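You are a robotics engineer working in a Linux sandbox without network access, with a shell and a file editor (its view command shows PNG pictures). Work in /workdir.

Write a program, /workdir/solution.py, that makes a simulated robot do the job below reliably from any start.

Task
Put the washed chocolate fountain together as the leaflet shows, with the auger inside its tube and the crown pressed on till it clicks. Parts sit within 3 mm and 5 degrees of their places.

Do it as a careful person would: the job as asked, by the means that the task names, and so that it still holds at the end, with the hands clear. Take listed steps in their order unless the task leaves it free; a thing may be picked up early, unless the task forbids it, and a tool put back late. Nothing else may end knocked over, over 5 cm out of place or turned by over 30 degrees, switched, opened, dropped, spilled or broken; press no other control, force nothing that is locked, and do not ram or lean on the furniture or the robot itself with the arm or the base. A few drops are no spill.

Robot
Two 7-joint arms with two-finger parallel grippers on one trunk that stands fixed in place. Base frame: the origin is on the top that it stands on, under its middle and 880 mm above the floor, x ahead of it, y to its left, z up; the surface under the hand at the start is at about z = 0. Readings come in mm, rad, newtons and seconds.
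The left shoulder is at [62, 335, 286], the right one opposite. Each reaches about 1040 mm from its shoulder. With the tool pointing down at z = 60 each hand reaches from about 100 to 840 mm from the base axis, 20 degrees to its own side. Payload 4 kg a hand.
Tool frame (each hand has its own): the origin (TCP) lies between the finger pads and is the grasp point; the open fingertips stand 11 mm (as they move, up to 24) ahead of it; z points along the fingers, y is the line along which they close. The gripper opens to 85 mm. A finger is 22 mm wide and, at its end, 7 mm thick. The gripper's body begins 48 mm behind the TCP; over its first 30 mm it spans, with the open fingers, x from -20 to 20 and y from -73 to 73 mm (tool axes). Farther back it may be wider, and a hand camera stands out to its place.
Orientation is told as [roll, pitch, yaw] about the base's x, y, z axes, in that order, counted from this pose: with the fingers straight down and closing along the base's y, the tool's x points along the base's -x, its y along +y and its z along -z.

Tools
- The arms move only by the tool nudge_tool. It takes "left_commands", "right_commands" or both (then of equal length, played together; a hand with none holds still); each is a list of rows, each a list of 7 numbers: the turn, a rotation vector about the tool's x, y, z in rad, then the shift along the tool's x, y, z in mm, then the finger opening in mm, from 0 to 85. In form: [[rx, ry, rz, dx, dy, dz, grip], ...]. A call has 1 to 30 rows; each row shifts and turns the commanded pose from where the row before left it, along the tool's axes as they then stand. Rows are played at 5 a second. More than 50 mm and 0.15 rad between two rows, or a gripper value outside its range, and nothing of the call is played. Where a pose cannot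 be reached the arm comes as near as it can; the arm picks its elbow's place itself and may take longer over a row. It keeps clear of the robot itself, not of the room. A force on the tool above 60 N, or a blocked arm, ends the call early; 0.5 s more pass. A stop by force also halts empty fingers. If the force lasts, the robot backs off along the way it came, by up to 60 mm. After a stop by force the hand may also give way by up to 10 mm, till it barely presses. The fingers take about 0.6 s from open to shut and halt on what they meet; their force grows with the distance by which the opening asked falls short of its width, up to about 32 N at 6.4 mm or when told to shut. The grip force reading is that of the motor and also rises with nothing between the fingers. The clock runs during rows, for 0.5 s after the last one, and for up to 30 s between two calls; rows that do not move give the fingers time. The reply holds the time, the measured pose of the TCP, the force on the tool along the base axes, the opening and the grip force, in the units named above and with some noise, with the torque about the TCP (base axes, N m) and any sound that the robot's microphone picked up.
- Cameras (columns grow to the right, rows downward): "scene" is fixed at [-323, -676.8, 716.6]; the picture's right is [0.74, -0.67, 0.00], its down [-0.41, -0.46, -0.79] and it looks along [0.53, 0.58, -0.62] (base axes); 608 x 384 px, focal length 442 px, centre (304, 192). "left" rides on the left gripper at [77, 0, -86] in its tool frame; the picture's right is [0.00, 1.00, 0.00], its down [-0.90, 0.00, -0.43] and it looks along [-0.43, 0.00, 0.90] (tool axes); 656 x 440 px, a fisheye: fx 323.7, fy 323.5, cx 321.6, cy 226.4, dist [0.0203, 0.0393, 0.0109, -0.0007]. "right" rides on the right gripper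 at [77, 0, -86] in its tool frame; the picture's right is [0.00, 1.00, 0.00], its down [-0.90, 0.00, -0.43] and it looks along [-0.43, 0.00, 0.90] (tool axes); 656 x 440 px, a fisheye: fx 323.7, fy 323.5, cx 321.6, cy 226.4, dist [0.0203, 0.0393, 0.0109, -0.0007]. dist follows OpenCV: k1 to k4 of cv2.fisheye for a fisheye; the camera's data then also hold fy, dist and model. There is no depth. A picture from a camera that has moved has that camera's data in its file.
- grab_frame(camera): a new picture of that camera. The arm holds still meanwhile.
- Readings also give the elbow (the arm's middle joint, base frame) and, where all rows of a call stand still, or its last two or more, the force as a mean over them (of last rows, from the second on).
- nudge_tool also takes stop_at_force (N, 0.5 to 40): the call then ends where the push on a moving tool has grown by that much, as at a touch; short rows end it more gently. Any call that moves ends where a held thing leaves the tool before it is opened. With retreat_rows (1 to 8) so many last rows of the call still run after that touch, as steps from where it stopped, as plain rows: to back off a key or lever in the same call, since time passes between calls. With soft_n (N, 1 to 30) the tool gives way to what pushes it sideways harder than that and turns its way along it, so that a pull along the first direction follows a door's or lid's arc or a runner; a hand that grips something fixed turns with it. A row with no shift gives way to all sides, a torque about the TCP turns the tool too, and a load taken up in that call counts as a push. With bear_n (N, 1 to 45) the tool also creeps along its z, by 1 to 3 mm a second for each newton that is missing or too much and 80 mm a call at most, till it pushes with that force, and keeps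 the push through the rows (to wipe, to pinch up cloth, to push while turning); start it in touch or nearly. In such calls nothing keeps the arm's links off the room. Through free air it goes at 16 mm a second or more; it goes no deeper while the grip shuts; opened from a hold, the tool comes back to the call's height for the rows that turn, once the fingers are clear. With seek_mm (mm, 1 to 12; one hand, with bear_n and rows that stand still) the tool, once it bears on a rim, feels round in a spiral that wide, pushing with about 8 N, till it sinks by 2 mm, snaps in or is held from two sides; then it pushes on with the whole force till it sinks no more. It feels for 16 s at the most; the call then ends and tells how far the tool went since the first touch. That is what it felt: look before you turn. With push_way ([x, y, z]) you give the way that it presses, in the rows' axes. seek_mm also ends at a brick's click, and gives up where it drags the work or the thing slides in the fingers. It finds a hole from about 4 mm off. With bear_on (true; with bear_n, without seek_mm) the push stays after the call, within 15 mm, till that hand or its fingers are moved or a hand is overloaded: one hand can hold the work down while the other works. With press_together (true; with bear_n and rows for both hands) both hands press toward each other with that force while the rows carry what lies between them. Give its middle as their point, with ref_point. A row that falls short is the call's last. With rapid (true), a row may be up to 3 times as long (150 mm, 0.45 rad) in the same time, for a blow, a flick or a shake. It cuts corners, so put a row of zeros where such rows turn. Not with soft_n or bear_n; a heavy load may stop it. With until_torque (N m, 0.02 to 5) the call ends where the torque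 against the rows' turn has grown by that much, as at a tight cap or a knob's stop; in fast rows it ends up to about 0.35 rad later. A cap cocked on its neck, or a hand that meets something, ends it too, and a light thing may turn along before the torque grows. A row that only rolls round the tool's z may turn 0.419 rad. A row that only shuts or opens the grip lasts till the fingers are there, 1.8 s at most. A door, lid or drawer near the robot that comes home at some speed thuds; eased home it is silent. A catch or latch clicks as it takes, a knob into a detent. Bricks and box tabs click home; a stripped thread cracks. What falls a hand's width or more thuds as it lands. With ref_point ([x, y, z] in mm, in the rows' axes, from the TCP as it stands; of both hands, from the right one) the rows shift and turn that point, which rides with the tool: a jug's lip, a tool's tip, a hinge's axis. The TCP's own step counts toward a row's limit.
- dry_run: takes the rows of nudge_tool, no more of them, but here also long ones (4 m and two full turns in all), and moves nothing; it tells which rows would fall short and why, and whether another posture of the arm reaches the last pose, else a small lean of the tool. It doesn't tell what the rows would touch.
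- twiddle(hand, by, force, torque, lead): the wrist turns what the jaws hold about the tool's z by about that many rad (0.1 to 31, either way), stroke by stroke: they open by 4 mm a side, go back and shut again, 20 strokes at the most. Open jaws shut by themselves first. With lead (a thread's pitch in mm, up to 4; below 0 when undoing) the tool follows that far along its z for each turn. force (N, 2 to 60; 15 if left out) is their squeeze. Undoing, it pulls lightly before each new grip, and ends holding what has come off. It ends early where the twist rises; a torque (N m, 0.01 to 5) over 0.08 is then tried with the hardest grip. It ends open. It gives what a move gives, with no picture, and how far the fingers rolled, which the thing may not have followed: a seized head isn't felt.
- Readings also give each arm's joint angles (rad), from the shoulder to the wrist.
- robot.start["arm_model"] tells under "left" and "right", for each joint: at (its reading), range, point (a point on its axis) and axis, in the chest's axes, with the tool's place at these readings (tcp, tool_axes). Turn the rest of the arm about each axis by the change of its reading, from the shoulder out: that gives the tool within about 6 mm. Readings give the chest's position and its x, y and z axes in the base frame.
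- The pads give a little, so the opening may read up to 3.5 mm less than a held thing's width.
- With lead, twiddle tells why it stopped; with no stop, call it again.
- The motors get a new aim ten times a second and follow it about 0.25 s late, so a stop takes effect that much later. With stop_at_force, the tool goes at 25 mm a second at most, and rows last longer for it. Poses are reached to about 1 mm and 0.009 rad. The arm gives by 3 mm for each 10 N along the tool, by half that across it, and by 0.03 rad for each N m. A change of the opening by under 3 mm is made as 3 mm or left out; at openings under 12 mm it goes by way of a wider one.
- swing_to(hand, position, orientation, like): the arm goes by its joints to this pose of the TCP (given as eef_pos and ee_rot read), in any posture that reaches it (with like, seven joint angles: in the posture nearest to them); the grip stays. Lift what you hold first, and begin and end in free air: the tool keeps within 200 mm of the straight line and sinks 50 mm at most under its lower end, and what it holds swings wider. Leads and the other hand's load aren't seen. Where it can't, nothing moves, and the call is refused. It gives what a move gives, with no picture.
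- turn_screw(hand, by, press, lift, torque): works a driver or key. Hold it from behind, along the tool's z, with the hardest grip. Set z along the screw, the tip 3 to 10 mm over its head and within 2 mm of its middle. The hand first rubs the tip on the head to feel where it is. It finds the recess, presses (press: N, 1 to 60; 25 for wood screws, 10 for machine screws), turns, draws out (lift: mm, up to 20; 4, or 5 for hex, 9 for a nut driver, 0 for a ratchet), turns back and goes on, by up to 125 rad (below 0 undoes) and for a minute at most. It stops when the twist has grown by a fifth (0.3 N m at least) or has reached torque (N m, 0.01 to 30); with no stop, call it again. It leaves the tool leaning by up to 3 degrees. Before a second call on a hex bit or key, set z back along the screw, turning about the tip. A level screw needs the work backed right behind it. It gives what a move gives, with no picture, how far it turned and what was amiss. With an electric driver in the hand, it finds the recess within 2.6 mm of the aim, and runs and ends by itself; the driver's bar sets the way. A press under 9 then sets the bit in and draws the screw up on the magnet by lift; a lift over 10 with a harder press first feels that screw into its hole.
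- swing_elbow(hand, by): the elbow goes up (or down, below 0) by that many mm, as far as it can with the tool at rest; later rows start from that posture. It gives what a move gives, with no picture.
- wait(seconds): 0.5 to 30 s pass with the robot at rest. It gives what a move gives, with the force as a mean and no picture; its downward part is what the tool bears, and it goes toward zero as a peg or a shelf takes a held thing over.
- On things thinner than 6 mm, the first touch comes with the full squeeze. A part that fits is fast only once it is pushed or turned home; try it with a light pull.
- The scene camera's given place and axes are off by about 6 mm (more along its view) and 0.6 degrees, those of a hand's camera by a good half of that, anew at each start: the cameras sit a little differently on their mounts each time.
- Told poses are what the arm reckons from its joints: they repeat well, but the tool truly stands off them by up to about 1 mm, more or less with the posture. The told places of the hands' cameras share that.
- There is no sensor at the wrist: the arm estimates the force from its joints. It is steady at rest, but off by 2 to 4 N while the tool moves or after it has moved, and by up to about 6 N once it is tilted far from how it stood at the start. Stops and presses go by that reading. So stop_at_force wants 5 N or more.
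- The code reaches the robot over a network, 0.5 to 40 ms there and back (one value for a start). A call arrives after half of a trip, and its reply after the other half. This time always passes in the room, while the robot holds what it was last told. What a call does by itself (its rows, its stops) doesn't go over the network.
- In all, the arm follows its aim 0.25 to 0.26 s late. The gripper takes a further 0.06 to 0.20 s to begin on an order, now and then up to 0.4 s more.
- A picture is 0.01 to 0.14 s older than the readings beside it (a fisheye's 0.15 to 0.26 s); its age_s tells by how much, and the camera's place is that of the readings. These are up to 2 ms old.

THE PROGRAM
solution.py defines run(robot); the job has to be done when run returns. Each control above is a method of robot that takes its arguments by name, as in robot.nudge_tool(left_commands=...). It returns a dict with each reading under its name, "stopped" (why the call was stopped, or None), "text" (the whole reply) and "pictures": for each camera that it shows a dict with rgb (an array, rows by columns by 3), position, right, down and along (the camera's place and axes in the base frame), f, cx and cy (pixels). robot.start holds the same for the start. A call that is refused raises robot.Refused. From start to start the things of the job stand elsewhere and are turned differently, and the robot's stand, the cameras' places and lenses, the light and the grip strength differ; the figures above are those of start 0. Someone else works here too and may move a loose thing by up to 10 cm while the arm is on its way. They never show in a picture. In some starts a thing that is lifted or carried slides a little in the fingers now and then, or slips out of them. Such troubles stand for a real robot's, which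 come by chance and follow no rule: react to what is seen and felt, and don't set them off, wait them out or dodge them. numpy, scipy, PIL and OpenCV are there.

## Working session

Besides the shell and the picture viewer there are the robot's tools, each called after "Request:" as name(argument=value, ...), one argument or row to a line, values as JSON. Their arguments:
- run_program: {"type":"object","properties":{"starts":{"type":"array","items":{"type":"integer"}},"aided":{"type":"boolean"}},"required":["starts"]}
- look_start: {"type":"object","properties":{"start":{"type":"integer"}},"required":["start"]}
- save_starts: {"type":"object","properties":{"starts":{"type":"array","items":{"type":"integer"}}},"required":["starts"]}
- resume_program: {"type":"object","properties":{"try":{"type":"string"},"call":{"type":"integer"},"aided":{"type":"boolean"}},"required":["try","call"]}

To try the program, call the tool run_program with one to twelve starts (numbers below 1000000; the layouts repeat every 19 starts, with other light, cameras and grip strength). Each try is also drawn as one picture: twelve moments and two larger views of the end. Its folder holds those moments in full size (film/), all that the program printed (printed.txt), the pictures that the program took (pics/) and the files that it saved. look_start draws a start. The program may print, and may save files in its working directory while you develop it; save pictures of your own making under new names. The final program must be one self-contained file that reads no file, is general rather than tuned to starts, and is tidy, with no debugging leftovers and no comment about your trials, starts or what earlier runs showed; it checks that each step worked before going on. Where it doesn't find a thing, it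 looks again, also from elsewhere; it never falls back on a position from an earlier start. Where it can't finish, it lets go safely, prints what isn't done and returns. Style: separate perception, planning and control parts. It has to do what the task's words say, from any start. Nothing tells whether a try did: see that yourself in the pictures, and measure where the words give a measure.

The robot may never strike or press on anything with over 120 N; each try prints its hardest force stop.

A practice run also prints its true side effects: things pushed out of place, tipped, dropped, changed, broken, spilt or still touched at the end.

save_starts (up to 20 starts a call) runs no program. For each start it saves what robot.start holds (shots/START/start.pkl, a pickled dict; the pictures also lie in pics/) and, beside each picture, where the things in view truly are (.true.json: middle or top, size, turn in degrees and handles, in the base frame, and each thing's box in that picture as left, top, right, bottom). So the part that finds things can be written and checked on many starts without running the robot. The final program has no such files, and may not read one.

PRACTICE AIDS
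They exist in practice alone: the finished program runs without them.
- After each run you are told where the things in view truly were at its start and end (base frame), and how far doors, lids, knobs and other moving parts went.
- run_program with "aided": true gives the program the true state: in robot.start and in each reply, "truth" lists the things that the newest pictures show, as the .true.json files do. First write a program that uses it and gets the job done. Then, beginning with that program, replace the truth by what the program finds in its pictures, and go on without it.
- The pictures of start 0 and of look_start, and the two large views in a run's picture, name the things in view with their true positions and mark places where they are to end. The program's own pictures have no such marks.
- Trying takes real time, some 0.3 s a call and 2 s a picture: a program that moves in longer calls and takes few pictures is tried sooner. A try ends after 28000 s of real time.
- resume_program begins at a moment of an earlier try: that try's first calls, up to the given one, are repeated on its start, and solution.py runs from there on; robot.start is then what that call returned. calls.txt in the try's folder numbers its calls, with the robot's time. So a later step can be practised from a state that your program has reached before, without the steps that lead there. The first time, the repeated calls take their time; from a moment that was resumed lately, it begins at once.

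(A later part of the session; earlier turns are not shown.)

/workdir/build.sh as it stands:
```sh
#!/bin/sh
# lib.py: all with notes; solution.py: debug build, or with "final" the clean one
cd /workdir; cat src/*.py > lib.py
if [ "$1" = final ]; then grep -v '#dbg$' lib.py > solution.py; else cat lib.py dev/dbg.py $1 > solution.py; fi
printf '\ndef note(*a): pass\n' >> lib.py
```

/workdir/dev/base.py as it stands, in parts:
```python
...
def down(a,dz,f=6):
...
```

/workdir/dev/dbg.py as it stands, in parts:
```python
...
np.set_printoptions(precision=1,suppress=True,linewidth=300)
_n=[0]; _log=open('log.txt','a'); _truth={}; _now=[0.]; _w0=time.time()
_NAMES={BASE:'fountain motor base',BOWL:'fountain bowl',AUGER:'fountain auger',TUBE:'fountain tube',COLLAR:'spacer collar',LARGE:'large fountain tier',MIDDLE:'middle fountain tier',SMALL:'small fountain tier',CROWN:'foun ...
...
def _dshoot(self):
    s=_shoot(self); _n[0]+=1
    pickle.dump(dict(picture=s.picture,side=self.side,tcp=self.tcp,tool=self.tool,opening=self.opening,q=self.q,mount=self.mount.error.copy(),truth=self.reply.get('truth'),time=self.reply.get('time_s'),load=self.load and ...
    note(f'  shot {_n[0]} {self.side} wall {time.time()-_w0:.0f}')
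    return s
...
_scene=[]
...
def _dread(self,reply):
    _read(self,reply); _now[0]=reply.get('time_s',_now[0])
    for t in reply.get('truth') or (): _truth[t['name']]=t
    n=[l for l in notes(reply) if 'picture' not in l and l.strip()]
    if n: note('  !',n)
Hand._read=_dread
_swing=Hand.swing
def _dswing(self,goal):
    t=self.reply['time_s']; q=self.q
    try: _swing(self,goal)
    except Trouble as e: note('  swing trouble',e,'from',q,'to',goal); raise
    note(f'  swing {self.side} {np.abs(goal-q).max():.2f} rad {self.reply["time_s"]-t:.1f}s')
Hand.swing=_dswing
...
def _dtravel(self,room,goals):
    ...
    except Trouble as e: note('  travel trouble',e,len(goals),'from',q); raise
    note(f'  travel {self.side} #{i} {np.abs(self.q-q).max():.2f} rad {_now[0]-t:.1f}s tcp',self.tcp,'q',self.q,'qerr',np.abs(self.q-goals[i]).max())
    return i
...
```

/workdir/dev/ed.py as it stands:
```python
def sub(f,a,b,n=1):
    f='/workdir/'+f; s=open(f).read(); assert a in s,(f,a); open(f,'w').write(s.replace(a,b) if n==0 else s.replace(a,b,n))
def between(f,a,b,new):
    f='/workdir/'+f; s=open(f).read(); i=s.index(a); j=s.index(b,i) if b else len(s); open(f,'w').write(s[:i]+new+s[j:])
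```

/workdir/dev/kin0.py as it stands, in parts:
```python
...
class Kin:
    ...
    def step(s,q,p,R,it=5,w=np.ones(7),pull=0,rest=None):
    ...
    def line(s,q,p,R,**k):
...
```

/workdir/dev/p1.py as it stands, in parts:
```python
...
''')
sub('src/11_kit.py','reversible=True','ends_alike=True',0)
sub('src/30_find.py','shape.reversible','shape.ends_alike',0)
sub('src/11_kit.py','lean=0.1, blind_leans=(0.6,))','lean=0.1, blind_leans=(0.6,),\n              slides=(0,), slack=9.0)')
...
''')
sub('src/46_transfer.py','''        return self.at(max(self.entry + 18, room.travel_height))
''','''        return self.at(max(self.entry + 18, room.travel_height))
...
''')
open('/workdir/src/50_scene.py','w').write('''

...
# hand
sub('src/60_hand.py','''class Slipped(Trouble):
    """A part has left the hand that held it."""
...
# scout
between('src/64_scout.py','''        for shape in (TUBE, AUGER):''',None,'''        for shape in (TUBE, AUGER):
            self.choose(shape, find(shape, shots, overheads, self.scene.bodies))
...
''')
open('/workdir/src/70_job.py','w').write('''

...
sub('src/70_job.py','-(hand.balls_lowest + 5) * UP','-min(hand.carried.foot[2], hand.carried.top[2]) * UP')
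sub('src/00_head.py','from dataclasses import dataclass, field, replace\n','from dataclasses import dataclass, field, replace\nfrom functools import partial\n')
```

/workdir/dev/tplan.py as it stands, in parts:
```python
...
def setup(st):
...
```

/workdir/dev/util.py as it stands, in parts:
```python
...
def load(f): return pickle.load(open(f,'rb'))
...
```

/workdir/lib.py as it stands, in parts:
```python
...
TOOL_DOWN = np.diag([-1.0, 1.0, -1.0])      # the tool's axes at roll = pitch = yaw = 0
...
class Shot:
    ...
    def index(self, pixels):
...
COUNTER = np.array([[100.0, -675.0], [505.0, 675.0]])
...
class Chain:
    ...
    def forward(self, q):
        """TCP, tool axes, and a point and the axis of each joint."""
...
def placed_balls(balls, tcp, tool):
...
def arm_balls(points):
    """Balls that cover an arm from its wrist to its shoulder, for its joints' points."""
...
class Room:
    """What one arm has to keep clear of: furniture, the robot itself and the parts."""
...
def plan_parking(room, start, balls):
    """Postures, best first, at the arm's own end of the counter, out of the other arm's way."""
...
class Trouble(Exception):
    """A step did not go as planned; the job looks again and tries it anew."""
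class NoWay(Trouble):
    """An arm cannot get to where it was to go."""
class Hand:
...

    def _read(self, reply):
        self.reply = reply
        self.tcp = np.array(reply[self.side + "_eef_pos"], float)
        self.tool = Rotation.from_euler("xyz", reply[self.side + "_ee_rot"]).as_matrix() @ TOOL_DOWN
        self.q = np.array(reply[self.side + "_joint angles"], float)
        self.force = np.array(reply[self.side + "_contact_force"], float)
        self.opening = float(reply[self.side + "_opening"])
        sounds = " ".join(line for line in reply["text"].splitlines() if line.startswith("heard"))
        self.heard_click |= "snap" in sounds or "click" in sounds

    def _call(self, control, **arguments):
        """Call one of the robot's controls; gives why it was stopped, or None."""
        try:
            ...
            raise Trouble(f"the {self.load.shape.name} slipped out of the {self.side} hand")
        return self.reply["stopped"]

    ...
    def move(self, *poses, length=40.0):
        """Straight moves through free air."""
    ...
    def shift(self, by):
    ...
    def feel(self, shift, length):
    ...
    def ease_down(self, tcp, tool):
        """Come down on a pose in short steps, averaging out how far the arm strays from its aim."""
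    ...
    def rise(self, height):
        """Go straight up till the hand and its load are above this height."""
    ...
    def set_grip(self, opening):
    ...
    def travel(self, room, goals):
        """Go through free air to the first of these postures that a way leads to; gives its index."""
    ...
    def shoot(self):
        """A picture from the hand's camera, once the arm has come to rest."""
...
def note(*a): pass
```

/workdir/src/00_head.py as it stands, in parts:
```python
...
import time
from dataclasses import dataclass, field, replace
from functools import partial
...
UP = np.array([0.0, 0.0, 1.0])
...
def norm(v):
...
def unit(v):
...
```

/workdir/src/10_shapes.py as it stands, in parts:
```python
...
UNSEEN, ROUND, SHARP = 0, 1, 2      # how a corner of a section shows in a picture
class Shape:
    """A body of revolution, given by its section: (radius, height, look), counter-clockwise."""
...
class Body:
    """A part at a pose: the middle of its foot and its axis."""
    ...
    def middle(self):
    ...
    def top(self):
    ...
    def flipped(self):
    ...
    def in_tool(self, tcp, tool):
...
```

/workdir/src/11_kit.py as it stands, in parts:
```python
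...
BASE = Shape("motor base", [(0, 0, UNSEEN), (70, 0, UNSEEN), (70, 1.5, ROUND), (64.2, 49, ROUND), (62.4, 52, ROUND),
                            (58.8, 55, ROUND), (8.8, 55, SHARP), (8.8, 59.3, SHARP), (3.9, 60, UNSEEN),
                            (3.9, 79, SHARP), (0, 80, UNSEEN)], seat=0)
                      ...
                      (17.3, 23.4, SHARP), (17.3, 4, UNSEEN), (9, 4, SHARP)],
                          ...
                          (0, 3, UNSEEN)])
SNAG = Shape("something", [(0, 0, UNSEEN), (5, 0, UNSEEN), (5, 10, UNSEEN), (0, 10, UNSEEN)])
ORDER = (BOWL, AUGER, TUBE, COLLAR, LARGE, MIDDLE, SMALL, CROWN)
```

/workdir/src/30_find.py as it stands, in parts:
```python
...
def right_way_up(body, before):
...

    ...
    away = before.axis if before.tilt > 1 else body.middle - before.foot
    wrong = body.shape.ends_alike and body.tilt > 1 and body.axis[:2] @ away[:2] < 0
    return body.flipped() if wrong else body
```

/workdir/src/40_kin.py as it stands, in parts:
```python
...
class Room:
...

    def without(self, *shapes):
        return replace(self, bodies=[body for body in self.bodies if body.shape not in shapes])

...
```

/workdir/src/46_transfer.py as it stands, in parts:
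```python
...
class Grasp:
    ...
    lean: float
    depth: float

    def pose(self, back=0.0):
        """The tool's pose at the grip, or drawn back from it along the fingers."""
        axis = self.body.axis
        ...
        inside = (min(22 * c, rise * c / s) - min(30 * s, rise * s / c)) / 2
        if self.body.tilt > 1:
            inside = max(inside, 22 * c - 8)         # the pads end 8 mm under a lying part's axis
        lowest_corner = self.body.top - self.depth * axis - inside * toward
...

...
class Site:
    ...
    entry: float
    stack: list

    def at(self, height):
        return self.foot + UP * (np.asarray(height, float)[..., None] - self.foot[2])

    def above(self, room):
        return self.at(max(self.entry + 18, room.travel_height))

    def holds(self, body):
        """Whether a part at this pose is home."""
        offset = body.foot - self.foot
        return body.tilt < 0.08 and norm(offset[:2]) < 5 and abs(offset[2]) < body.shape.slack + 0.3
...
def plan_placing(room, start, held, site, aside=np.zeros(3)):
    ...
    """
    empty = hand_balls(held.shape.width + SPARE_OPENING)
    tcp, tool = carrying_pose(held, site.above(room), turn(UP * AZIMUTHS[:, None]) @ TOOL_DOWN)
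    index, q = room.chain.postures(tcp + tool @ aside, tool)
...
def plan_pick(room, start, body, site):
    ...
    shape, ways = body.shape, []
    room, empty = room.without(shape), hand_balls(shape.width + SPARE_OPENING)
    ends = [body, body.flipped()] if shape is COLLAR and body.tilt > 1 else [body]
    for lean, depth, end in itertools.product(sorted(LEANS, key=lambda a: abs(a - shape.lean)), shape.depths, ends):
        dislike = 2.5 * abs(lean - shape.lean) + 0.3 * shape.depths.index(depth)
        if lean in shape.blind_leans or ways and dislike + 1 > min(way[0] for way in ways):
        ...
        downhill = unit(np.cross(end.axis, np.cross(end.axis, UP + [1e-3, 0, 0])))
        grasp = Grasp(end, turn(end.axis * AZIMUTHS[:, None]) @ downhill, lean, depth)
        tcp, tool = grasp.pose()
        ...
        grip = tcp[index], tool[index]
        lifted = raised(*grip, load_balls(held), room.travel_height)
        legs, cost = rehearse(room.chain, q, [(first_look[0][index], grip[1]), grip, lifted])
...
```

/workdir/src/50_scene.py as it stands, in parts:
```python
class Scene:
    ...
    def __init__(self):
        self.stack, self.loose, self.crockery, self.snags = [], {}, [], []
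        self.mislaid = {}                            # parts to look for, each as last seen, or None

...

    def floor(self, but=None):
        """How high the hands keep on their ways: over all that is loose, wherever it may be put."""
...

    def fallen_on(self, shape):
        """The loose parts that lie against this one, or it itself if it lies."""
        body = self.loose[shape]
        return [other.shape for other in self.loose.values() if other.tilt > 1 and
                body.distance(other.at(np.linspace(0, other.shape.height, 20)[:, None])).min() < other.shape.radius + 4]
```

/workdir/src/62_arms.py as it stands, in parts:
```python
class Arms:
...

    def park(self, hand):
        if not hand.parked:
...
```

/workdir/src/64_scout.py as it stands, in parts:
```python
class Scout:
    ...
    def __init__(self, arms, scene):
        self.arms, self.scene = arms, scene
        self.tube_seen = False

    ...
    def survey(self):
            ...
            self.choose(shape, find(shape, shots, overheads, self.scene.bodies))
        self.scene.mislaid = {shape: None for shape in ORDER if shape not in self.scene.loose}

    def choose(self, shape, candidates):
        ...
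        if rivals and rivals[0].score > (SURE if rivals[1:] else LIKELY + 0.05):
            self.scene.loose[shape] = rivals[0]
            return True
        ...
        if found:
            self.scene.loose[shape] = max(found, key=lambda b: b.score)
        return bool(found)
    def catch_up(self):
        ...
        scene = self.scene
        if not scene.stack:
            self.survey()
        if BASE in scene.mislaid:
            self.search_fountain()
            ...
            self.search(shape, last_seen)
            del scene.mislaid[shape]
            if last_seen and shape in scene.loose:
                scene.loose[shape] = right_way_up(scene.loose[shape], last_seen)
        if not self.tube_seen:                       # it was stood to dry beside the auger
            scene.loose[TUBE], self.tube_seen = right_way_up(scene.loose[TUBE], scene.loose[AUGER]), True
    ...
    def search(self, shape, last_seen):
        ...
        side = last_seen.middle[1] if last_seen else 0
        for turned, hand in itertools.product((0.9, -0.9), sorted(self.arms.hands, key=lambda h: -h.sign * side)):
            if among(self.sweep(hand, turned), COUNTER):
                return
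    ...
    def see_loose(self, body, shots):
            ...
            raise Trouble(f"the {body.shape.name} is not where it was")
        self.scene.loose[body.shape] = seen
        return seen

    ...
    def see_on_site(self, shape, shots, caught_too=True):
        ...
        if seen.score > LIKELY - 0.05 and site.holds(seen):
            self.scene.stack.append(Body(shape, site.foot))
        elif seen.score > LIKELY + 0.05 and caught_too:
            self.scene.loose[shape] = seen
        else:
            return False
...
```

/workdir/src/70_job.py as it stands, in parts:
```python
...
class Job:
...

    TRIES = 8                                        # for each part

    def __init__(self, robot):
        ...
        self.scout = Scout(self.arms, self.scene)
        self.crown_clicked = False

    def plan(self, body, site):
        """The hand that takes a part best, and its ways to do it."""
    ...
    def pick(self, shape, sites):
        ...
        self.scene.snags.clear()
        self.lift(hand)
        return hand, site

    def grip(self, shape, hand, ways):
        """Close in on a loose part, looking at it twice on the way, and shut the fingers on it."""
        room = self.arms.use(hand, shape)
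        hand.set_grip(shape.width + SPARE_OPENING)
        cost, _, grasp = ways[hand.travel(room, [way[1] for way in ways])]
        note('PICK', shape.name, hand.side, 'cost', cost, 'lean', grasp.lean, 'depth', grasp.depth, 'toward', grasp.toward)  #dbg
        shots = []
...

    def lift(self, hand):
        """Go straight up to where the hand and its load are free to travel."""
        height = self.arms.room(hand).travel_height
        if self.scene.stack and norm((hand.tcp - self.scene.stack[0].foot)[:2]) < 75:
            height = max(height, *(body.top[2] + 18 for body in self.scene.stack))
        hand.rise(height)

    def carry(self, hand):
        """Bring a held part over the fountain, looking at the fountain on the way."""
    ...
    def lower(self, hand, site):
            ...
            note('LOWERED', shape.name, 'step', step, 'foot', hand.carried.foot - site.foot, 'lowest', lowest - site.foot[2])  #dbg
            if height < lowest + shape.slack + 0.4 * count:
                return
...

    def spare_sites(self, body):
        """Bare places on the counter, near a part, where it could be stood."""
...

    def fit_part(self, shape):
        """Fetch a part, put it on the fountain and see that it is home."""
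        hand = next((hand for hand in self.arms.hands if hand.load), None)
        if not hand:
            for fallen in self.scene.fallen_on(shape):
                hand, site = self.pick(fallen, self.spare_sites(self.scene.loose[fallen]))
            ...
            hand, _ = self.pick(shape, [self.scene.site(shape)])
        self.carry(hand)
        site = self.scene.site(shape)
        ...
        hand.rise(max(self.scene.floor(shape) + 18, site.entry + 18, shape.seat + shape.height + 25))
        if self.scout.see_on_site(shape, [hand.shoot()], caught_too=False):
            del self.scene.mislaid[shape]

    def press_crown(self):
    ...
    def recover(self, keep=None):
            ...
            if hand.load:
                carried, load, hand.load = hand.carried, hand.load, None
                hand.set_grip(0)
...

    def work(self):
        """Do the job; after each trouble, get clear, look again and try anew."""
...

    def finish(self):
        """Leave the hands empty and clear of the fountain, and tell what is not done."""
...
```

```bash
cd /workdir; cat > dev/p2.py <<'E'
from ed import *
sub('src/11_kit.py','SNAG = Shape(','''LYING = Shape("lying part", [(0, 0, UNSEEN), (73, 0, UNSEEN), (73, 33, UNSEEN), (0, 33, UNSEEN)], width=32)
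SNAG = Shape(''')
sub('src/30_find.py','wrong = body.shape.ends_alike and','wrong = body.shape is TUBE and')
sub('src/40_kin.py','''    def without(self''','''    def lift_height(self, point):
        """How high a hand at this point has to rise before it may travel."""
        below = [body for body in self.bodies if norm((body.middle - point)[:2]) < 75]
        return max([self.floor, *(body.top[2] for body in below)]) + 18

    def without(self''')
sub('src/46_transfer.py','''    stack: list

''','''    stack: list
    lying: bool = False

    def standing(self, held):
        """What is to stand upright here: a held part, or a flat thing that covers it as it lies."""
        if not self.lying:
            return held
        up = unit(held.axis * held.axis[2] - UP)
        return Body(LYING, held.middle - held.shape.radius * up, up)

''')
sub('src/46_transfer.py','''    empty = hand_balls(held.shape.width + SPARE_OPENING)
    tcp, tool = carrying_pose(held, site.above''','''    held = site.standing(held)
    empty = hand_balls(held.shape.width + SPARE_OPENING)
    tcp, tool = carrying_pose(held, site.above''')
sub('src/46_transfer.py','if shape is COLLAR and body.tilt > 1 else','if body.tilt > 1 and (shape is COLLAR or site.lying) else')
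sub('src/46_transfer.py','''    room, empty = room.without(shape), hand_balls(shape.width + SPARE_OPENING)
''','''    room, empty = room.without(shape), hand_balls(shape.width + SPARE_OPENING)
    best_lean = 1.3 if site.lying else shape.lean
''')
sub('src/46_transfer.py','abs(a - shape.lean)','abs(a - best_lean)')
sub('src/46_transfer.py','abs(lean - shape.lean)','abs(lean - best_lean)')
sub('src/46_transfer.py','lifted = raised(*grip, load_balls(held), room.travel_height)','lifted = raised(*grip, load_balls(held), room.lift_height(body.middle))')
sub('src/64_scout.py','''        self.scene.loose[body.shape] = seen
        return seen''','''        self.scene.loose[body.shape] = right_way_up(seen, self.scene.loose[body.shape])
        return seen''')
sub('src/70_job.py','''        self.crown_clicked = False

''','''        self.taken_from = {}
        self.crown_clicked = self.tube_upside_down = False

''')
between('src/70_job.py','    def plan(self','    def grip(','''    def plan(self, body, sites):
        """The first of the sites that a part can be brought to, the best hand for it and its ways."""
        for site in sites:
            plans = []
            for hand in sorted(self.arms.hands, key=lambda h: -h.sign * body.middle[1]):
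                if not plans or plans[0][0] > 1.8:
                    ways = plan_pick(self.arms.cleared_room(hand, body.shape), hand.q, body, site)
                    if ways:
                        plans.append((ways[0][0] + 0.6 * (hand.sign * body.middle[1] < 0), site, hand, ways))
            if plans:
                return min(plans, key=lambda plan: plan[0])[1:]
        self.scene.snags.clear()
        raise NoWay(f"neither hand can take the {body.shape.name}")

    def pick(self, shape, sites):
        """Take a loose part so that it can be put on one of the sites, and lift it; gives hand and site."""
        try:
            site, hand, ways = self.plan(self.scene.loose[shape], sites)
            self.grip(shape, hand, ways)
        except Trouble:
            self.scene.mislay(shape)
            raise
        body = self.scene.loose.pop(shape)
        held = body.in_tool(hand.tcp, hand.tool)
        hand.load = Body(shape, held.foot * [1, 0, 1], unit(held.axis * [1, 0, 1]))
        self.taken_from.setdefault(shape, body.middle * [1, 1, 0])
        self.scene.snags.clear()
        self.arms.lift(hand)
        return hand, site

''')
between('src/70_job.py','    def lift(self','    def carry(','')
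sub('src/70_job.py','self.lift(hand)','self.arms.lift(hand)',0)
sub('src/62_arms.py','''    def park(self''','''    def lift(self, hand):
        """Go straight up to where a hand and its load are free to travel."""
        hand.rise(self.room(hand).lift_height(hand.tcp))

    def park(self''')
between('src/70_job.py','    def spare_sites(','    def fit_part(','''    def spare_sites(self, body, lying=False):
        """Places on the counter for a part, best first: a long one is stood there, or else laid down."""
        shape = body.shape
        if shape.height < 2 * shape.radius and shape in self.taken_from:
            return [Site(self.taken_from[shape], 22.0, [])]
        near_to = np.array([280.0, np.clip(body.middle[1], -280, 280), 0.0])
        if self.scene.in_stack(AUGER):
            near_to = (near_to + self.taken_from[BOWL]) / 2
        sites = []
        for shot in self.arms.looks(near_to, Scout.FAR, (None,)):
            for radius, count in ((shape.radius, 0 if lying else 4), (LYING.radius - 8, 3)):
                spots = free_spots(shot, self.scene.bodies, radius, near_to)
                note('spots', radius, *spots[:count])  #dbg
                sites += [Site(spot, 12.0, [], lying=radius > shape.radius) for spot in spots[:count]]
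        if not sites:
            raise NoWay(f"there is no place to put the {shape.name} down")
        return sites

    def set_down(self, hand, sites):
        """Put a held part on the first of these places on the counter that the hand can reach."""
        self.scout.see_load(hand)
        room = self.arms.use(hand)
        for site in sites:
            goals, _ = plan_placing(room, hand.q, hand.load, site)
            if len(goals):
                break
        hand.travel(room, goals)
        self.scout.see_load(hand)
        held = site.standing(hand.load)
        hand.move(carrying_pose(held, site.at(site.entry + 18), hand.tool), length=25.0)
        if not hand.ease_down(*carrying_pose(held, site.at(site.entry), hand.tool)):
            hand.feel(-(site.entry + 8) * UP, 2.0)
        self.scene.loose[hand.load.shape] = levelled(hand.carried) or hand.carried
        note('SET DOWN', self.scene.loose[hand.load.shape])  #dbg
        self.let_go(hand)
        self.arms.lift(hand)

    def put_aside(self, shape, lying=False):
        hand, site = self.pick(shape, self.spare_sites(self.scene.loose[shape], lying))
        self.set_down(hand, [site])

    def take_apart(self):
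        """One step toward turning the tube over: take the top part off, and in the end the tube."""
        scene = self.scene
        body = scene.loose_on_fountain()
        if not body and scene.in_stack(TUBE):
            body = scene.stack.pop()
            scene.loose[body.shape] = body.flipped() if body.shape is TUBE else body
        if body:
            self.put_aside(body.shape, lying=body.shape is TUBE)
        else:
            self.tube_upside_down = False

''')
between('src/70_job.py','        hand = next((hand for','        self.carry(hand)','''        hand = next((hand for hand in self.arms.hands if hand.load), None)
        hand = hand or self.pick(shape, [self.scene.site(shape)])[0]
''')
between('src/70_job.py','    def work(self','    def finish(','''    def step(self):
        """Do the next thing that is to be done."""
        scene = self.scene
        if scene.mislaid or not self.scout.surveyed:
            self.scout.catch_up()
        elif self.tube_upside_down:
            self.take_apart()
        elif not scene.unfitted:
            self.press_crown()
        elif fallen := scene.fallen_on(scene.unfitted[0]):
            self.put_aside(fallen[0])
        else:
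            self.fit_part(scene.unfitted[0])

    def work(self):
        """Do the job; after each trouble, get clear, look again and try anew."""
        steps, setbacks, troubled = Counter(), Counter(), False
        while self.scene.unfitted or not self.crown_clicked:
            shape = next(iter(self.scene.unfitted), None)
            steps[shape] += 1
            if steps[shape] > self.MOST_STEPS:
                return
            try:
                if troubled:
                    self.recover(keep=shape if setbacks[shape] % 2 else None)
                troubled = False
                self.step()
            except Trouble as trouble:
                note('TROUBLE', trouble)  #dbg
                print("Trouble:", trouble)
                setbacks[shape] += 1
                troubled = True

''')
sub('src/70_job.py','    TRIES = 8                                        # for each part','    MOST_STEPS = 20                                  # spent on one part before the job is given up')
sub('src/00_head.py','from dataclasses','from collections import Counter\nfrom dataclasses')
sub('src/64_scout.py','tube_seen','surveyed',0)
sub('src/64_scout.py','''        if not scene.stack:
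            self.survey()''','''        if not scene.stack:
            self.arms.draw_back()
            self.survey()''')
sub('src/50_scene.py','''        body = self.loose[shape]
        return''','''        body = self.loose.get(shape)
        return body and''')
sub('src/50_scene.py','''    def fallen_on(''','''    def loose_on_fountain(self):
        return next((body for body in self.loose.values() if norm((body.middle - self.stack[0].foot)[:2]) < 30), None)

    def fallen_on(''')
E
python3 dev/p2.py; sed -n '/def press_crown/,/def recover/p' src/70_job.py
```

```text
    def press_crown(self):
        """Press the crown home with the fingertips on its rim."""
        site = self.scene.site(CROWN)
        opening = 2 * CROWN.radius - 10
        under_tips = Body(CROWN, (fingertip(opening) + CROWN.height) * UP, -UP)
        for hand in sorted(self.arms.hands, key=lambda h: h.parked):
            room = self.arms.use(hand)
            goals, _ = plan_placing(room.without(CROWN), hand.q, under_tips, site, -15 * UP)
            if len(goals):
                break
        hand.set_grip(opening)
        hand.travel(room, goals)
        self.scout.see_stack([hand.shoot()], CROWN)
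        site = replace(site, foot=self.scene.in_stack(CROWN).foot)
        hand.heard_click = False
        if not hand.ease_down(*carrying_pose(under_tips, site.at(site.entry), hand.tool)):
            hand.feel(-(site.entry - CROWN.seat + 4) * UP, 2.0)
        hand.press(36.0)
        self.crown_clicked = hand.heard_click
        hand.play(hand.rows([(hand.tcp + 8 * UP, hand.tool)]))
        hand.rise(site.entry + CROWN.height + 25)
        if not self.crown_clicked:
            raise Trouble("the crown did not click")

    def recover(self, keep=None):
```

```bash
cd /workdir; cat > dev/p3.py <<'E'
from ed import *
between('src/70_job.py','    def take_apart(','    def fit_part(','''    def take_apart(self):
        """One step toward turning the tube over: take the top part off; in the end lay the tube down."""
        scene = self.scene
        body = scene.loose_on_fountain()
        if not body and scene.in_stack(TUBE):
            body = scene.stack.pop()
            scene.loose[body.shape] = body
        if body and body.shape is not TUBE:
            self.put_aside(body.shape)
            return
        if scene.loose[TUBE].tilt < 1:
            self.put_aside(TUBE, lying=True)
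        scene.loose[TUBE], self.tube_upside_down = scene.loose[TUBE].flipped(), False

''')
sub('src/70_job.py','''        hand.set_grip(shape.width + SPARE_OPENING)
        hand.shift(12 * UP)
''','''        hand.set_grip(shape.width + SPARE_OPENING)
''')
sub('src/70_job.py','''        if self.scout.see_on_site(shape, [hand.shoot()], caught_too=False):
            del self.scene.mislaid[shape]
''','''        if shape is AUGER:                           # it shows faintly from here; its touch has told
            self.scene.seat(shape)
        else:
            self.scout.see_on_site(shape, [hand.shoot()], caught_too=False)
''')
sub('src/70_job.py','''        if not self.crown_clicked:
            raise Trouble("the crown did not click")
''','''        self.presses += 1
        # The crown clicks onto one end of the tube alone, and a fallen tube may have been stood wrongly.
        self.tube_upside_down = self.tube_has_lain and self.presses == 2 and not self.crown_clicked
''')
sub('src/70_job.py','''        self.crown_clicked = self.tube_upside_down = False
''','''        self.presses = 0
        self.crown_clicked = self.tube_has_lain = self.tube_upside_down = False
''')
sub('src/70_job.py','''            self.put_aside(fallen[0])
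''','''            self.tube_has_lain |= fallen[0] is TUBE
            self.put_aside(fallen[0])
''')
sub('src/70_job.py','while self.scene.unfitted or not self.crown_clicked:','while self.scene.unfitted or not self.crown_clicked and self.presses < 4:')
sub('src/70_job.py','keep=shape if setbacks[shape] % 2 else None','keep=shape if setbacks[shape] % 2 and not self.tube_upside_down else None')
between('src/70_job.py','''                carried, load, hand.load =''','''            self.arms.lift(hand)''','''                with suppress(Trouble):
                    hand.set_grip(0)
                if hand.slipped:
                    self.scene.mislay(hand.load.shape, hand.carried)
                    self.let_go(hand)
''')
sub('src/00_head.py','from dataclasses','from contextlib import suppress\nfrom dataclasses')
sub('src/50_scene.py','''        self.mislaid = {}                            # parts''','''        self.mislaid = dict.fromkeys(ORDER)          # parts''')
sub('src/50_scene.py','''    def floor(''','''    def lay(self, body):
        """Note where a loose part is."""
        before = self.mislaid.pop(body.shape, None) or self.loose.get(body.shape)
        self.loose[body.shape] = right_way_up(body, before) if before else body

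    def seat(self, shape):
        """Note that a part is home in the fountain."""
        self.mislaid.pop(shape, None)
        self.stack.append(Body(shape, self.site(shape).foot))

    def floor(''')
sub('src/64_scout.py','''        self.scene.mislaid = {shape: None for shape in ORDER if shape not in self.scene.loose}
''','')
sub('src/64_scout.py','self.scene.loose[shape] = rivals[0]','self.scene.lay(rivals[0])')
sub('src/64_scout.py','self.scene.loose[shape] = max(found, key=lambda b: b.score)','self.scene.lay(max(found, key=lambda b: b.score))')
sub('src/64_scout.py','''            del scene.mislaid[shape]
            if last_seen and shape in scene.loose:
                scene.loose[shape] = right_way_up(scene.loose[shape], last_seen)
''','')
sub('src/64_scout.py','self.scene.loose[body.shape] = right_way_up(seen, self.scene.loose[body.shape])','self.scene.lay(seen)')
sub('src/64_scout.py','self.scene.stack.append(Body(shape, site.foot))','self.scene.seat(shape)')
sub('src/64_scout.py','''            self.scene.loose[shape] = seen
        else:''','''            self.scene.lay(seen)
        else:''')
sub('src/64_scout.py','''        for turned, hand in itertools.product((0.9, -0.9), sorted(self.arms.hands, key=lambda h: -h.sign * side)):
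            if among(self.sweep(hand, turned), COUNTER):''','''        turned = next(self.turns)
        for hand in sorted(self.arms.hands, key=lambda h: -h.sign * side):
            if among(self.sweep(hand, turned), COUNTER):''')
sub('src/64_scout.py','''        self.surveyed = False
''','''        self.surveyed = False
        self.turns = itertools.cycle((0.9, -0.9, 0.0, 1.6, -0.5))    # each new sweep looks from elsewhere
''')
E
python3 dev/p3.py; ./build.sh; cat > dev/tplan3.py <<'E'
from tplan import *
from multiprocessing import Pool
def one(st):
    d,C,B,T=setup(st); O={s:b.middle*[1,1,0] for s,b in B.items()}
    q={s:plan_parking(Room(C[s],[],[],155),np.array(d[s+'_joint angles']),hand_balls(85))[0] for s in C}
    def outline(s):
        tcp,tool,p,_=C[s].forward(q[s]); b=placed_balls(hand_balls(85),tcp,tool); return np.vstack([b[b[:,3]>15],arm_balls(p)])
    def best(body,site,floor):
        o=''
        for side in C:
            w=plan_pick(Room(C[side],list(B.values()),outline('left' if side=='right' else 'right'),floor),q[side],body,site)
            o+=f' {side[0]} '+(f'{w[0][0]:.1f} l{w[0][2].lean} d{w[0][2].depth} n{len(w)}' if w else '-')
        return o
    B[TUBE]=right_way_up(B[TUBE],B[AUGER]); out=f'{st}'
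    B[BOWL]=Body(BOWL,B[BASE].foot+55*UP); B[AUGER]=Body(AUGER,B[BASE].foot+60*UP)
    if B[TUBE].tilt>1: out+=' lay:'+best(B[TUBE],Site(O[BOWL],12.,[],True),90)
    for sh in ORDER: B[sh]=Body(sh,B[BASE].foot+sh.seat*UP)
    for sh in ORDER[:1:-1]:
        if sh not in O: del B[sh]; continue
        out+=f' |{sh.name[:3]}'+best(B[sh],Site(O[sh],22.,[]) if sh is not TUBE else Site(O[BOWL],12.,[],True),90)
        B[sh]=Body(sh,O[sh]+8*UP)
    return out
with Pool(4) as p: print('\n'.join(p.map(one,[12,7,8,11,16,0,4])))
E
time python3 dev/tplan3.py
```

```text
12 lay: l 1.9 l1.05 d36 n23 r 3.1 l1.05 d36 n14 |cro l 1.8 l0.2 d16 n101 r 1.2 l0.2 d16 n51 |sma l 2.3 l0.6 d9.5 n168 r 2.0 l0.6 d9.5 n174 |mid l 3.3 l0.6 d9.5 n149 r 2.6 l0.6 d9.5 n157 |lar l 5.2 l0.85 d9.5 n10 r 4.2 l0.85 d9.5 n8 |spa l 4.0 l0.85 d11 n6 r 3.3 l0.85 d11 n6 |tub l - r -
7 lay: l 3.0 l1.05 d36 n23 r 1.5 l1.3 d36 n6 |cro l 2.7 l0.6 d16 n106 r 1.4 l0.2 d16 n45 |sma l 2.4 l0.6 d9.5 n107 r 2.4 l0.6 d9.5 n173 |mid l 2.7 l0.6 d9.5 n145 r 2.1 l0.6 d9.5 n161 |lar l 4.2 l0.85 d9.5 n12 r 3.8 l0.85 d9.5 n15 |spa l 4.1 l0.85 d11 n10 r 3.3 l0.85 d11 n8 |tub l - r -
8 lay: l 2.9 l1.05 d36 n34 r 4.0 l1.05 d36 n3 |cro l 2.5 l0.2 d16 n139 r 1.3 l0.2 d16 n41 |sma l 2.7 l0.6 d9.5 n152 r 2.0 l0.6 d9.5 n118 |mid l 3.9 l0.6 d9.5 n88 r 2.9 l0.6 d9.5 n112 |lar l 5.4 l0.85 d9.5 n13 r 4.3 l0.85 d9.5 n16 |spa l 4.2 l0.85 d11 n12 r 3.5 l0.85 d11 n16 |tub l - r -
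11 lay: l 3.5 l1.05 d36 n5 r 5.7 l1.55 d64 n1 |cro l 2.0 l0.2 d16 n93 r 1.4 l0.2 d16 n43 |sma l 2.4 l0.6 d9.5 n171 r 2.2 l0.6 d9.5 n171 |mid l 3.6 l0.6 d9.5 n161 r 2.8 l0.6 d9.5 n164 |lar l 5.1 l0.85 d9.5 n7 r 4.0 l0.85 d9.5 n9 |spa l 4.1 l0.85 d11 n5 r 3.6 l0.85 d11 n6 |tub l - r -
16 lay: l 3.2 l1.05 d36 n16 r 2.8 l1.3 d64 n27 |cro l 1.8 l0.2 d16 n169 r 1.3 l0.2 d16 n60 |sma l 2.3 l0.6 d9.5 n178 r 2.0 l0.6 d9.5 n187 |mid l 3.6 l0.6 d9.5 n111 r 2.8 l0.6 d9.5 n126 |lar l 5.0 l0.85 d9.5 n8 r 3.9 l0.85 d9.5 n4 |spa l 4.1 l0.85 d11 n8 r 3.2 l0.85 d11 n8 |tub l - r -
0 lay: l 2.0 l1.3 d64 n32 r 2.6 l1.3 d64 n17 |cro l 1.9 l0.2 d16 n91 r 1.4 l0.2 d16 n43 |sma l 2.4 l0.6 d9.5 n162 r 2.1 l0.6 d9.5 n164 |mid l 4.0 l0.6 d9.5 n110 r 3.0 l0.6 d9.5 n113 |lar l 5.2 l0.85 d9.5 n8 r 4.3 l0.85 d9.5 n6 |spa l 4.0 l0.85 d11 n8 r 3.0 l0.85 d11 n6 |tub l - r -
4 lay: l 2.1 l1.3 d36 n23 r 1.3 l1.3 d36 n24 |cro l 2.6 l0.4 d16 n98 r 1.2 l0.2 d16 n32 |sma l 2.9 l0.6 d9.5 n55 r 2.4 l0.6 d9.5 n176 |mid l 3.0 l0.6 d9.5 n149 r 2.1 l0.6 d9.5 n166 |lar l 4.3 l0.85 d9.5 n14 r 3.6 l0.85 d9.5 n17 |spa l 4.1 l0.85 d11 n14 r 3.1 l0.85 d11 n17 |tub l - r -
real	0m19.700s
user	0m37.651s
sys	0m0.459s
```

```bash
cd /workdir; cat > dev/p4.py <<'E'
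from ed import *
sub('src/70_job.py','if body and body.shape is not TUBE:','if body:')
sub('dev/tplan3.py',"else Site(O[BOWL],12.,[],True),90)","else Site(O[BOWL]+[0,-60,0],12.,[]),90)")
sub('dev/tplan3.py',"    return out","    B[TUBE]=Body(TUBE,O[BOWL]+[0,-60,0]); out=out[out.index('|tub'):]+' lay'+best(B[TUBE],Site(O[BOWL],12.,[],True),90)\n    return out")
E
python3 dev/p4.py; ./build.sh; python3 dev/tplan3.py
```

```text
|tub l 2.2 l0.4 d36 n266 r 2.4 l0.4 d36 n264 lay l - r -
|tub l 2.3 l0.4 d36 n228 r 2.5 l0.4 d36 n247 lay l - r -
|tub l 2.7 l0.4 d36 n214 r 2.8 l0.4 d36 n252 lay l - r -
|tub l 2.3 l0.4 d36 n246 r 2.7 l0.4 d36 n272 lay l - r -
|tub l 2.3 l0.4 d36 n294 r 2.3 l0.4 d36 n307 lay l - r -
|tub l 2.5 l0.4 d36 n247 r 2.4 l0.4 d36 n252 lay l - r -
|tub l 2.4 l0.4 d36 n228 r 2.6 l0.4 d36 n248 lay l - r -
```

```bash
cd /workdir; cat > dev/p5.py <<'E'
from ed import *
sub('src/46_transfer.py','''    depth: float

''','''    depth: float
    lying: bool                                      # whether the part lies now, or is to be laid down

''')
sub('src/46_transfer.py','        if self.body.tilt > 1:\n','        if self.lying:\n')
sub('src/46_transfer.py','@ downhill, lean, depth)','@ downhill, lean, depth, body.tilt > 1 or site.lying)')
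E
python3 dev/p5.py; ./build.sh; python3 dev/tplan3.py; sed -n '/^class Job/,$p' src/70_job.py | sed -n '/def fit_part/,/def press_crown/p'
```

```text
|tub l 2.2 l0.4 d36 n266 r 2.4 l0.4 d36 n264 lay l 3.2 l1.05 d36 n16 r 3.5 l1.05 d64 n24
|tub l 2.3 l0.4 d36 n228 r 2.5 l0.4 d36 n247 lay l 2.5 l1.05 d36 n8 r 2.9 l1.05 d36 n19
|tub l 2.7 l0.4 d36 n214 r 2.8 l0.4 d36 n252 lay l 2.8 l1.05 d36 n8 r 3.5 l1.05 d36 n18
|tub l 2.3 l0.4 d36 n246 r 2.7 l0.4 d36 n272 lay l 3.6 l1.05 d36 n12 r 3.6 l1.05 d36 n24
|tub l 2.3 l0.4 d36 n294 r 2.3 l0.4 d36 n307 lay l 2.6 l1.05 d36 n17 r 2.9 l1.05 d36 n30
|tub l 2.5 l0.4 d36 n247 r 2.4 l0.4 d36 n252 lay l 2.7 l1.05 d36 n23 r 3.0 l1.05 d36 n30
|tub l 2.4 l0.4 d36 n228 r 2.6 l0.4 d36 n248 lay l 2.6 l1.05 d36 n6 r 2.6 l1.05 d36 n13
    def fit_part(self, shape):
        """Fetch a part, put it on the fountain and see that it is home."""
        hand = next((hand for hand in self.arms.hands if hand.load), None)
        hand = hand or self.pick(shape, [self.scene.site(shape)])[0]
        self.carry(hand)
        site = self.scene.site(shape)
        hand.heard_click = False
        self.lower(hand, site)
        if shape is CROWN:
            hand.press(14.0)
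            self.crown_clicked = hand.heard_click
        self.scene.mislay(shape, hand.carried)
        self.let_go(hand)
        hand.rise(max(self.scene.floor(shape) + 18, site.entry + 18, shape.seat + shape.height + 25))
        if shape is AUGER:                           # it shows faintly from here; its touch has told
            self.scene.seat(shape)
        else:
            self.scout.see_on_site(shape, [hand.shoot()], caught_too=False)

    def press_crown(self):
```

```bash
cd /workdir; cat > dev/p6.py <<'E'
from ed import *
sub('src/70_job.py','if height < lowest + shape.slack + 0.4 * count:','if height < lowest + shape.slack + 0.4 * count or shape is CROWN and hand.heard_click:')
sub('dev/dbg.py',"    for t in reply.get('truth') or (): _truth[t['name']]=t\n","""    for t in reply.get('truth') or ():
        o=_truth.get(t['name']); sc=_scene[0] if _scene else None
        if self.load: _held[_NAMES[self.load.shape]]=True
        if o and norm(np.array(o['centre'])-t['centre'])>4 and not _held.get(t['name']): note('  MOVED',t['name'],o['centre'],t['centre'],'T',o['tilt'],t['tilt'])
        if not (self.load and _NAMES[self.load.shape]==t['name']): _held[t['name']]=False
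        _truth[t['name']]=t
""")
sub('dev/dbg.py',"_truth={};","_truth={}; _held={};")
E
python3 dev/p6.py; ./build.sh; python3 -c "import solution"; rm -f log.txt
cat > dev/sum.sh <<'E'
#!/bin/sh
# short digest of runs
for r in "$@"; do echo "== $r"; grep -E "TROUBLE|CRASH|MOVED|SEARCH|SET DOWN|way up|pressed|  ! |END|ON SITE.*False|Error|LOWERED.*step \[[^0]|LOWERED.*step \[0.[^0]" $r/log.txt | cut -c1-${W:-170} | head -${N:-25}; done
E
chmod +x dev/sum.sh
```

```text
(no output)
```

Request:
run_program(
  starts=[8,10,11,12],
  aided=true,
)

```text
start 8: the program ran to its end; ended at 10 s after 5 calls; force stops 0; side effects: none; picture: runs/015_start8/film.png
truly, at the start (base frame, mm): fountain motor base middle [292.0, 107.0, 40.0], turned -87.0 degrees; fountain bowl middle [346.0, -95.0, 16.0], turned 0.0 degrees; fountain auger middle [243.0, -353.0, 76.0], turned -61.0 degrees; fountain tube middle [366.0, -436.0, 16.0], turned 25.0 degrees; spacer collar middle [275.0, 450.0, 18.0], turned -147.0 degrees; large fountain tier middle [391.0, 518.0, 22.0], turned -77.0 degrees; middle fountain tier middle [391.0, 281.0, 23.0], turned -90.0 degrees; small fountain tier middle [271.0, 366.0, 23.0], turned -90.0 degrees; fountain crown middle [271.0, 261.0, 20.0], turned -90.0 degrees; beaker middle [457.0, -478.0, 55.0], turned -63.0 degrees; highball glass middle [480.0, -590.0, 73.0], turned -90.0 degrees; fountain tier board middle [336.0, 366.0, 4.0], turned -90.0 degrees; fountain peg board middle [282.0, -331.0, 14.0], turned -61.0 degrees; spray bottle trigger middle [633.0, -494.0, 225.0], turned to -0.0 degrees (shut 0.0, open 20.0); probe thermometer middle [327.0, -573.0, 9.0], turned -86.0 degrees; spray bottle middle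 [620.0, -460.0, 135.0], turned 110.0 degrees
truly, at the end (base frame, mm): fountain motor base middle [292.0, 107.0, 40.0], turned -87.0 degrees; fountain bowl middle [346.0, -95.0, 16.0], turned 0.0 degrees; fountain auger middle [243.0, -353.0, 76.0], turned -61.0 degrees; fountain tube middle [366.0, -436.0, 16.0], turned 25.0 degrees; spacer collar middle [275.0, 450.0, 18.0], turned -147.0 degrees; large fountain tier middle [391.0, 518.0, 22.0], turned -77.0 degrees; middle fountain tier middle [391.0, 281.0, 23.0], turned -90.0 degrees; small fountain tier middle [271.0, 366.0, 23.0], turned -90.0 degrees; fountain crown middle [271.0, 261.0, 20.0], turned -90.0 degrees; hardness meter power button middle [243.0, -654.0, 22.0], slid to -0.0 (shut 0.0, open 4.0); hardness meter middle [247.0, -573.0, 9.0], turned -93.0 degrees; probe thermometer power button middle [332.0, -654.0, 22.0], slid to -0.0 (shut 0.0, open 4.0); probe thermometer middle [327.0, -573.0, 9.0], turned -86.0 degrees; fountain tier board middle [336.0, 366.0, 4.0], turned -90.0 degrees; highball glass middle [480.0, -590.0, 73.0], turned -90.0 degrees; wiping cloth middle [281.0, -821.0, 1.0], its own corners [[216.0, -706.0, 1.0], [212.0, -926.0, 2.0], [224.0, -932.0, 3.0], [220.0, -712.0, 3.0]], 53% lying open
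truly, parts that move: spray bottle trigger turns from 0 (shut) to 20 (open) degrees: -0 at the start, -0 to -0 on the way, -0 at the end; hardness meter power button slides from 0 (shut) to 4 (open) mm: -0 at the start, -0 to -0 on the way, -0 at the end; probe thermometer power button slides from 0 (shut) to 4 (open) mm: -0 at the start, -0 to -0 on the way, -0 at the end
CRASH KeyError: 'left_eef_pos'

start 10: the program ran to its end; ended at 10 s after 4 calls; force stops 0; side effects: none; picture: runs/015_start10/film.png
truly, at the start (base frame, mm): fountain motor base middle [282.0, 34.0, 40.0], turned -97.0 degrees; fountain bowl middle [321.0, -179.0, 16.0], turned 102.0 degrees; fountain auger middle [326.0, -449.0, 76.0], turned -80.0 degrees; fountain tube middle [394.0, -338.0, 71.0], turned -16.0 degrees; spacer collar middle [242.0, 436.0, 17.0], turned 27.0 degrees; large fountain tier middle [380.0, 371.0, 23.0], turned -87.0 degrees; middle fountain tier middle [402.0, 212.0, 23.0], turned -87.0 degrees; small fountain tier middle [277.0, 289.0, 23.0], turned -87.0 degrees; fountain crown middle [278.0, 163.0, 20.0], turned -114.0 degrees; fountain peg board middle [371.0, -441.0, 14.0], turned -80.0 degrees; beaker middle [450.0, -560.0, 55.0], turned -90.0 degrees; small shallow steel pan middle [560.0, -400.0, 33.0], turned -90.0 degrees; spray bottle middle [620.0, -560.0, 135.0], turned 110.0 degrees; highball glass middle [480.0, -690.0, 73.0], turned -90.0 degrees; probe thermometer middle [327.0, -673.0, 9.0], turned -86.0 degrees; hardness meter middle [247.0, -673.0, 9.0], turned -93.0 degrees
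truly, at the end (base frame, mm): fountain motor base middle [282.0, 34.0, 40.0], turned -97.0 degrees; fountain bowl middle [321.0, -179.0, 16.0], turned 102.0 degrees; fountain auger middle [326.0, -449.0, 76.0], turned -80.0 degrees; fountain tube middle [394.0, -338.0, 71.0], turned -16.0 degrees; spacer collar middle [242.0, 436.0, 17.0], turned 27.0 degrees; large fountain tier middle [380.0, 371.0, 23.0], turned -87.0 degrees; middle fountain tier middle [402.0, 212.0, 23.0], turned -87.0 degrees; small fountain tier middle [277.0, 289.0, 23.0], turned -87.0 degrees; fountain crown middle [278.0, 163.0, 20.0], turned -114.0 degrees; hardness meter middle [247.0, -673.0, 9.0], turned -93.0 degrees; hardness meter power button middle [243.0, -754.0, 22.0], slid to -0.0 (shut 0.0, open 4.0); probe thermometer middle [327.0, -673.0, 9.0], turned -86.0 degrees; probe thermometer power button middle [332.0, -754.0, 22.0], slid to -0.0 (shut 0.0, open 4.0); beaker middle [450.0, -560.0, 55.0], turned -90.0 degrees; highball glass middle [480.0, -690.0, 73.0], turned -90.0 degrees; fountain tier board middle [342.0, 293.0, 4.0], turned -87.0 degrees
truly, parts that move: hardness meter power button slides from 0 (shut) to 4 (open) mm: -0 at the start, -0 to -0 on the way, -0 at the end; probe thermometer power button slides from 0 (shut) to 4 (open) mm: -0 at the start, -0 to -0 on the way, -0 at the end
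CRASH KeyError: 'left_eef_pos'

start 11: the program ran to its end; ended at 16 s after 8 calls; force stops 0; side effects: none; picture: runs/015_start11/film.png
truly, at the start (base frame, mm): fountain motor base middle [289.0, 15.0, 40.0], turned -95.0 degrees; fountain bowl middle [278.0, -168.0, 16.0], turned 86.0 degrees; fountain auger middle [302.0, -410.0, 76.0], turned -76.0 degrees; fountain tube middle [363.0, -534.0, 16.0], turned 12.0 degrees; spacer collar middle [225.0, 380.0, 17.0], turned -4.0 degrees; large fountain tier middle [382.0, 374.0, 23.0], turned -88.0 degrees; middle fountain tier middle [372.0, 186.0, 23.0], turned 179.0 degrees; small fountain tier middle [278.0, 295.0, 23.0], turned -88.0 degrees; fountain crown middle [243.0, 186.0, 20.0], turned -34.0 degrees; coffee cup middle [518.0, -47.0, 33.0], turned -148.0 degrees; cutlery pot middle [625.0, -40.0, 65.0], turned -90.0 degrees; soup bowl middle [575.0, -195.0, 28.0], turned 64.0 degrees; fountain tier board middle [343.0, 297.0, 4.0], turned -88.0 degrees; chocolate fountain leaflet middle [574.0, 285.0, 133.0], turned -90.0 degrees; fountain peg board middle [345.0, -399.0, 14.0], turned -76.0 degrees
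truly, at the end (base frame, mm): fountain motor base middle [289.0, 15.0, 40.0], turned -95.0 degrees; fountain bowl middle [278.0, -168.0, 16.0], turned 86.0 degrees; fountain auger middle [302.0, -410.0, 76.0], turned -76.0 degrees; fountain tube middle [363.0, -534.0, 16.0], turned 12.0 degrees; spacer collar middle [225.0, 380.0, 17.0], turned -4.0 degrees; large fountain tier middle [382.0, 374.0, 23.0], turned -88.0 degrees; middle fountain tier middle [372.0, 186.0, 23.0], turned 179.0 degrees; small fountain tier middle [278.0, 295.0, 23.0], turned -88.0 degrees; fountain crown middle [243.0, 186.0, 20.0], turned -34.0 degrees; hardness meter middle [247.0, -673.0, 9.0], turned -93.0 degrees; hardness meter power button middle [243.0, -754.0, 22.0], slid to -0.0 (shut 0.0, open 4.0); probe thermometer middle [327.0, -673.0, 9.0], turned -86.0 degrees; probe thermometer power button middle [332.0, -754.0, 22.0], slid to -0.0 (shut 0.0, open 4.0); beaker middle [450.0, -560.0, 55.0], turned -90.0 degrees; highball glass middle [480.0, -690.0, 73.0], turned -90.0 degrees; fountain tier board middle [343.0, 297.0, 4.0], turned -88.0 degrees
truly, parts that move: spray bottle trigger turns from 0 (shut) to 20 (open) degrees: -0 at the start, -0 to -0 on the way, -0 at the end; hardness meter power button slides from 0 (shut) to 4 (open) mm: -0 at the start, -0 to -0 on the way, -0 at the end; probe thermometer power button slides from 0 (shut) to 4 (open) mm: -0 at the start, -0 to -0 on the way, -0 at the end
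CRASH KeyError: 'left_eef_pos'

start 12: the program ran to its end; ended at 12 s after 6 calls; force stops 0; side effects: none; picture: runs/015_start12/film.png
truly, at the start (base frame, mm): fountain motor base middle [285.0, 17.0, 40.0], turned 97.0 degrees; fountain bowl middle [267.0, -180.0, 16.0], turned 77.0 degrees; fountain auger middle [273.0, -385.0, 76.0], turned -83.0 degrees; fountain tube middle [250.0, -229.0, 39.0], turned 18.0 degrees; spacer collar middle [258.0, 418.0, 18.0], turned -94.0 degrees; large fountain tier middle [388.0, 394.0, 23.0], turned -7.0 degrees; middle fountain tier middle [373.0, 214.0, 23.0], turned -94.0 degrees; small fountain tier middle [260.0, 307.0, 23.0], turned -94.0 degrees; fountain crown middle [261.0, 181.0, 20.0], turned 10.0 degrees; beaker middle [450.0, -560.0, 55.0], turned -90.0 degrees; fountain peg board middle [318.0, -380.0, 14.0], turned -83.0 degrees; small shallow steel pan middle [560.0, -400.0, 33.0], turned -90.0 degrees; spray bottle middle [620.0, -560.0, 135.0], turned 110.0 degrees; highball glass middle [480.0, -690.0, 73.0], turned -90.0 degrees; chocolate fountain leaflet middle [580.0, 287.0, 133.0], turned -89.0 degrees; probe thermometer middle [327.0, -673.0, 9.0], turned -86.0 degrees
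truly, at the end (base frame, mm): fountain motor base middle [285.0, 17.0, 40.0], turned 97.0 degrees; fountain bowl middle [267.0, -180.0, 16.0], turned 77.0 degrees; fountain auger middle [273.0, -385.0, 76.0], turned -83.0 degrees; fountain tube middle [250.0, -229.0, 39.0], turned 18.0 degrees; spacer collar middle [258.0, 418.0, 18.0], turned -94.0 degrees; large fountain tier middle [388.0, 394.0, 23.0], turned -7.0 degrees; middle fountain tier middle [373.0, 214.0, 23.0], turned -94.0 degrees; small fountain tier middle [260.0, 307.0, 23.0], turned -94.0 degrees; fountain crown middle [261.0, 181.0, 20.0], turned 10.0 degrees; hardness meter middle [247.0, -673.0, 9.0], turned -93.0 degrees; hardness meter power button middle [243.0, -754.0, 22.0], slid to -0.0 (shut 0.0, open 4.0); probe thermometer middle [327.0, -673.0, 9.0], turned -86.0 degrees; probe thermometer power button middle [332.0, -754.0, 22.0], slid to -0.0 (shut 0.0, open 4.0); beaker middle [450.0, -560.0, 55.0], turned -90.0 degrees; highball glass middle [480.0, -690.0, 73.0], turned -90.0 degrees; fountain tier board middle [325.0, 302.0, 4.0], turned -94.0 degrees
truly, parts that move: hardness meter power button slides from 0 (shut) to 4 (open) mm: -0 at the start, -0 to -0 on the way, -0 at the end; probe thermometer power button slides from 0 (shut) to 4 (open) mm: -0 at the start, -0 to -0 on the way, -0 at the end
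CRASH KeyError: 'left_eef_pos'
```

```bash
cd /workdir; cat > dev/p7.py <<'E'
from ed import *
between('src/60_hand.py','    def _read(','    def _call(','''    def _read(self, reply):
        self.reply = reply
        sounds = " ".join(line for line in reply["text"].splitlines() if line.startswith("heard"))
        self.heard_click |= "snap" in sounds or "click" in sounds
        if self.side + "_eef_pos" in reply:
            self.tcp = np.array(reply[self.side + "_eef_pos"], float)
            self.tool = Rotation.from_euler("xyz", reply[self.side + "_ee_rot"]).as_matrix() @ TOOL_DOWN
            self.q = np.array(reply[self.side + "_joint angles"], float)
            self.force = np.array(reply[self.side + "_contact_force"], float)  #dbg
            self.opening = float(reply[self.side + "_opening"])

''')
sub('src/60_hand.py','return self.reply["stopped"]','return self.reply.get("stopped")')
sub('dev/dbg.py',"t=self.reply['time_s']; q=self.q","t=_now[0]; q=self.q")
sub('dev/dbg.py','{self.reply["time_s"]-t:.1f}s','{_now[0]-t:.1f}s')
sub('dev/dbg.py',"time=self.reply.get('time_s')","time=_now[0]")
E
python3 dev/p7.py; ./build.sh; grep -n "\.force" lib.py | grep -v dbg
```

```text
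(no output)
```

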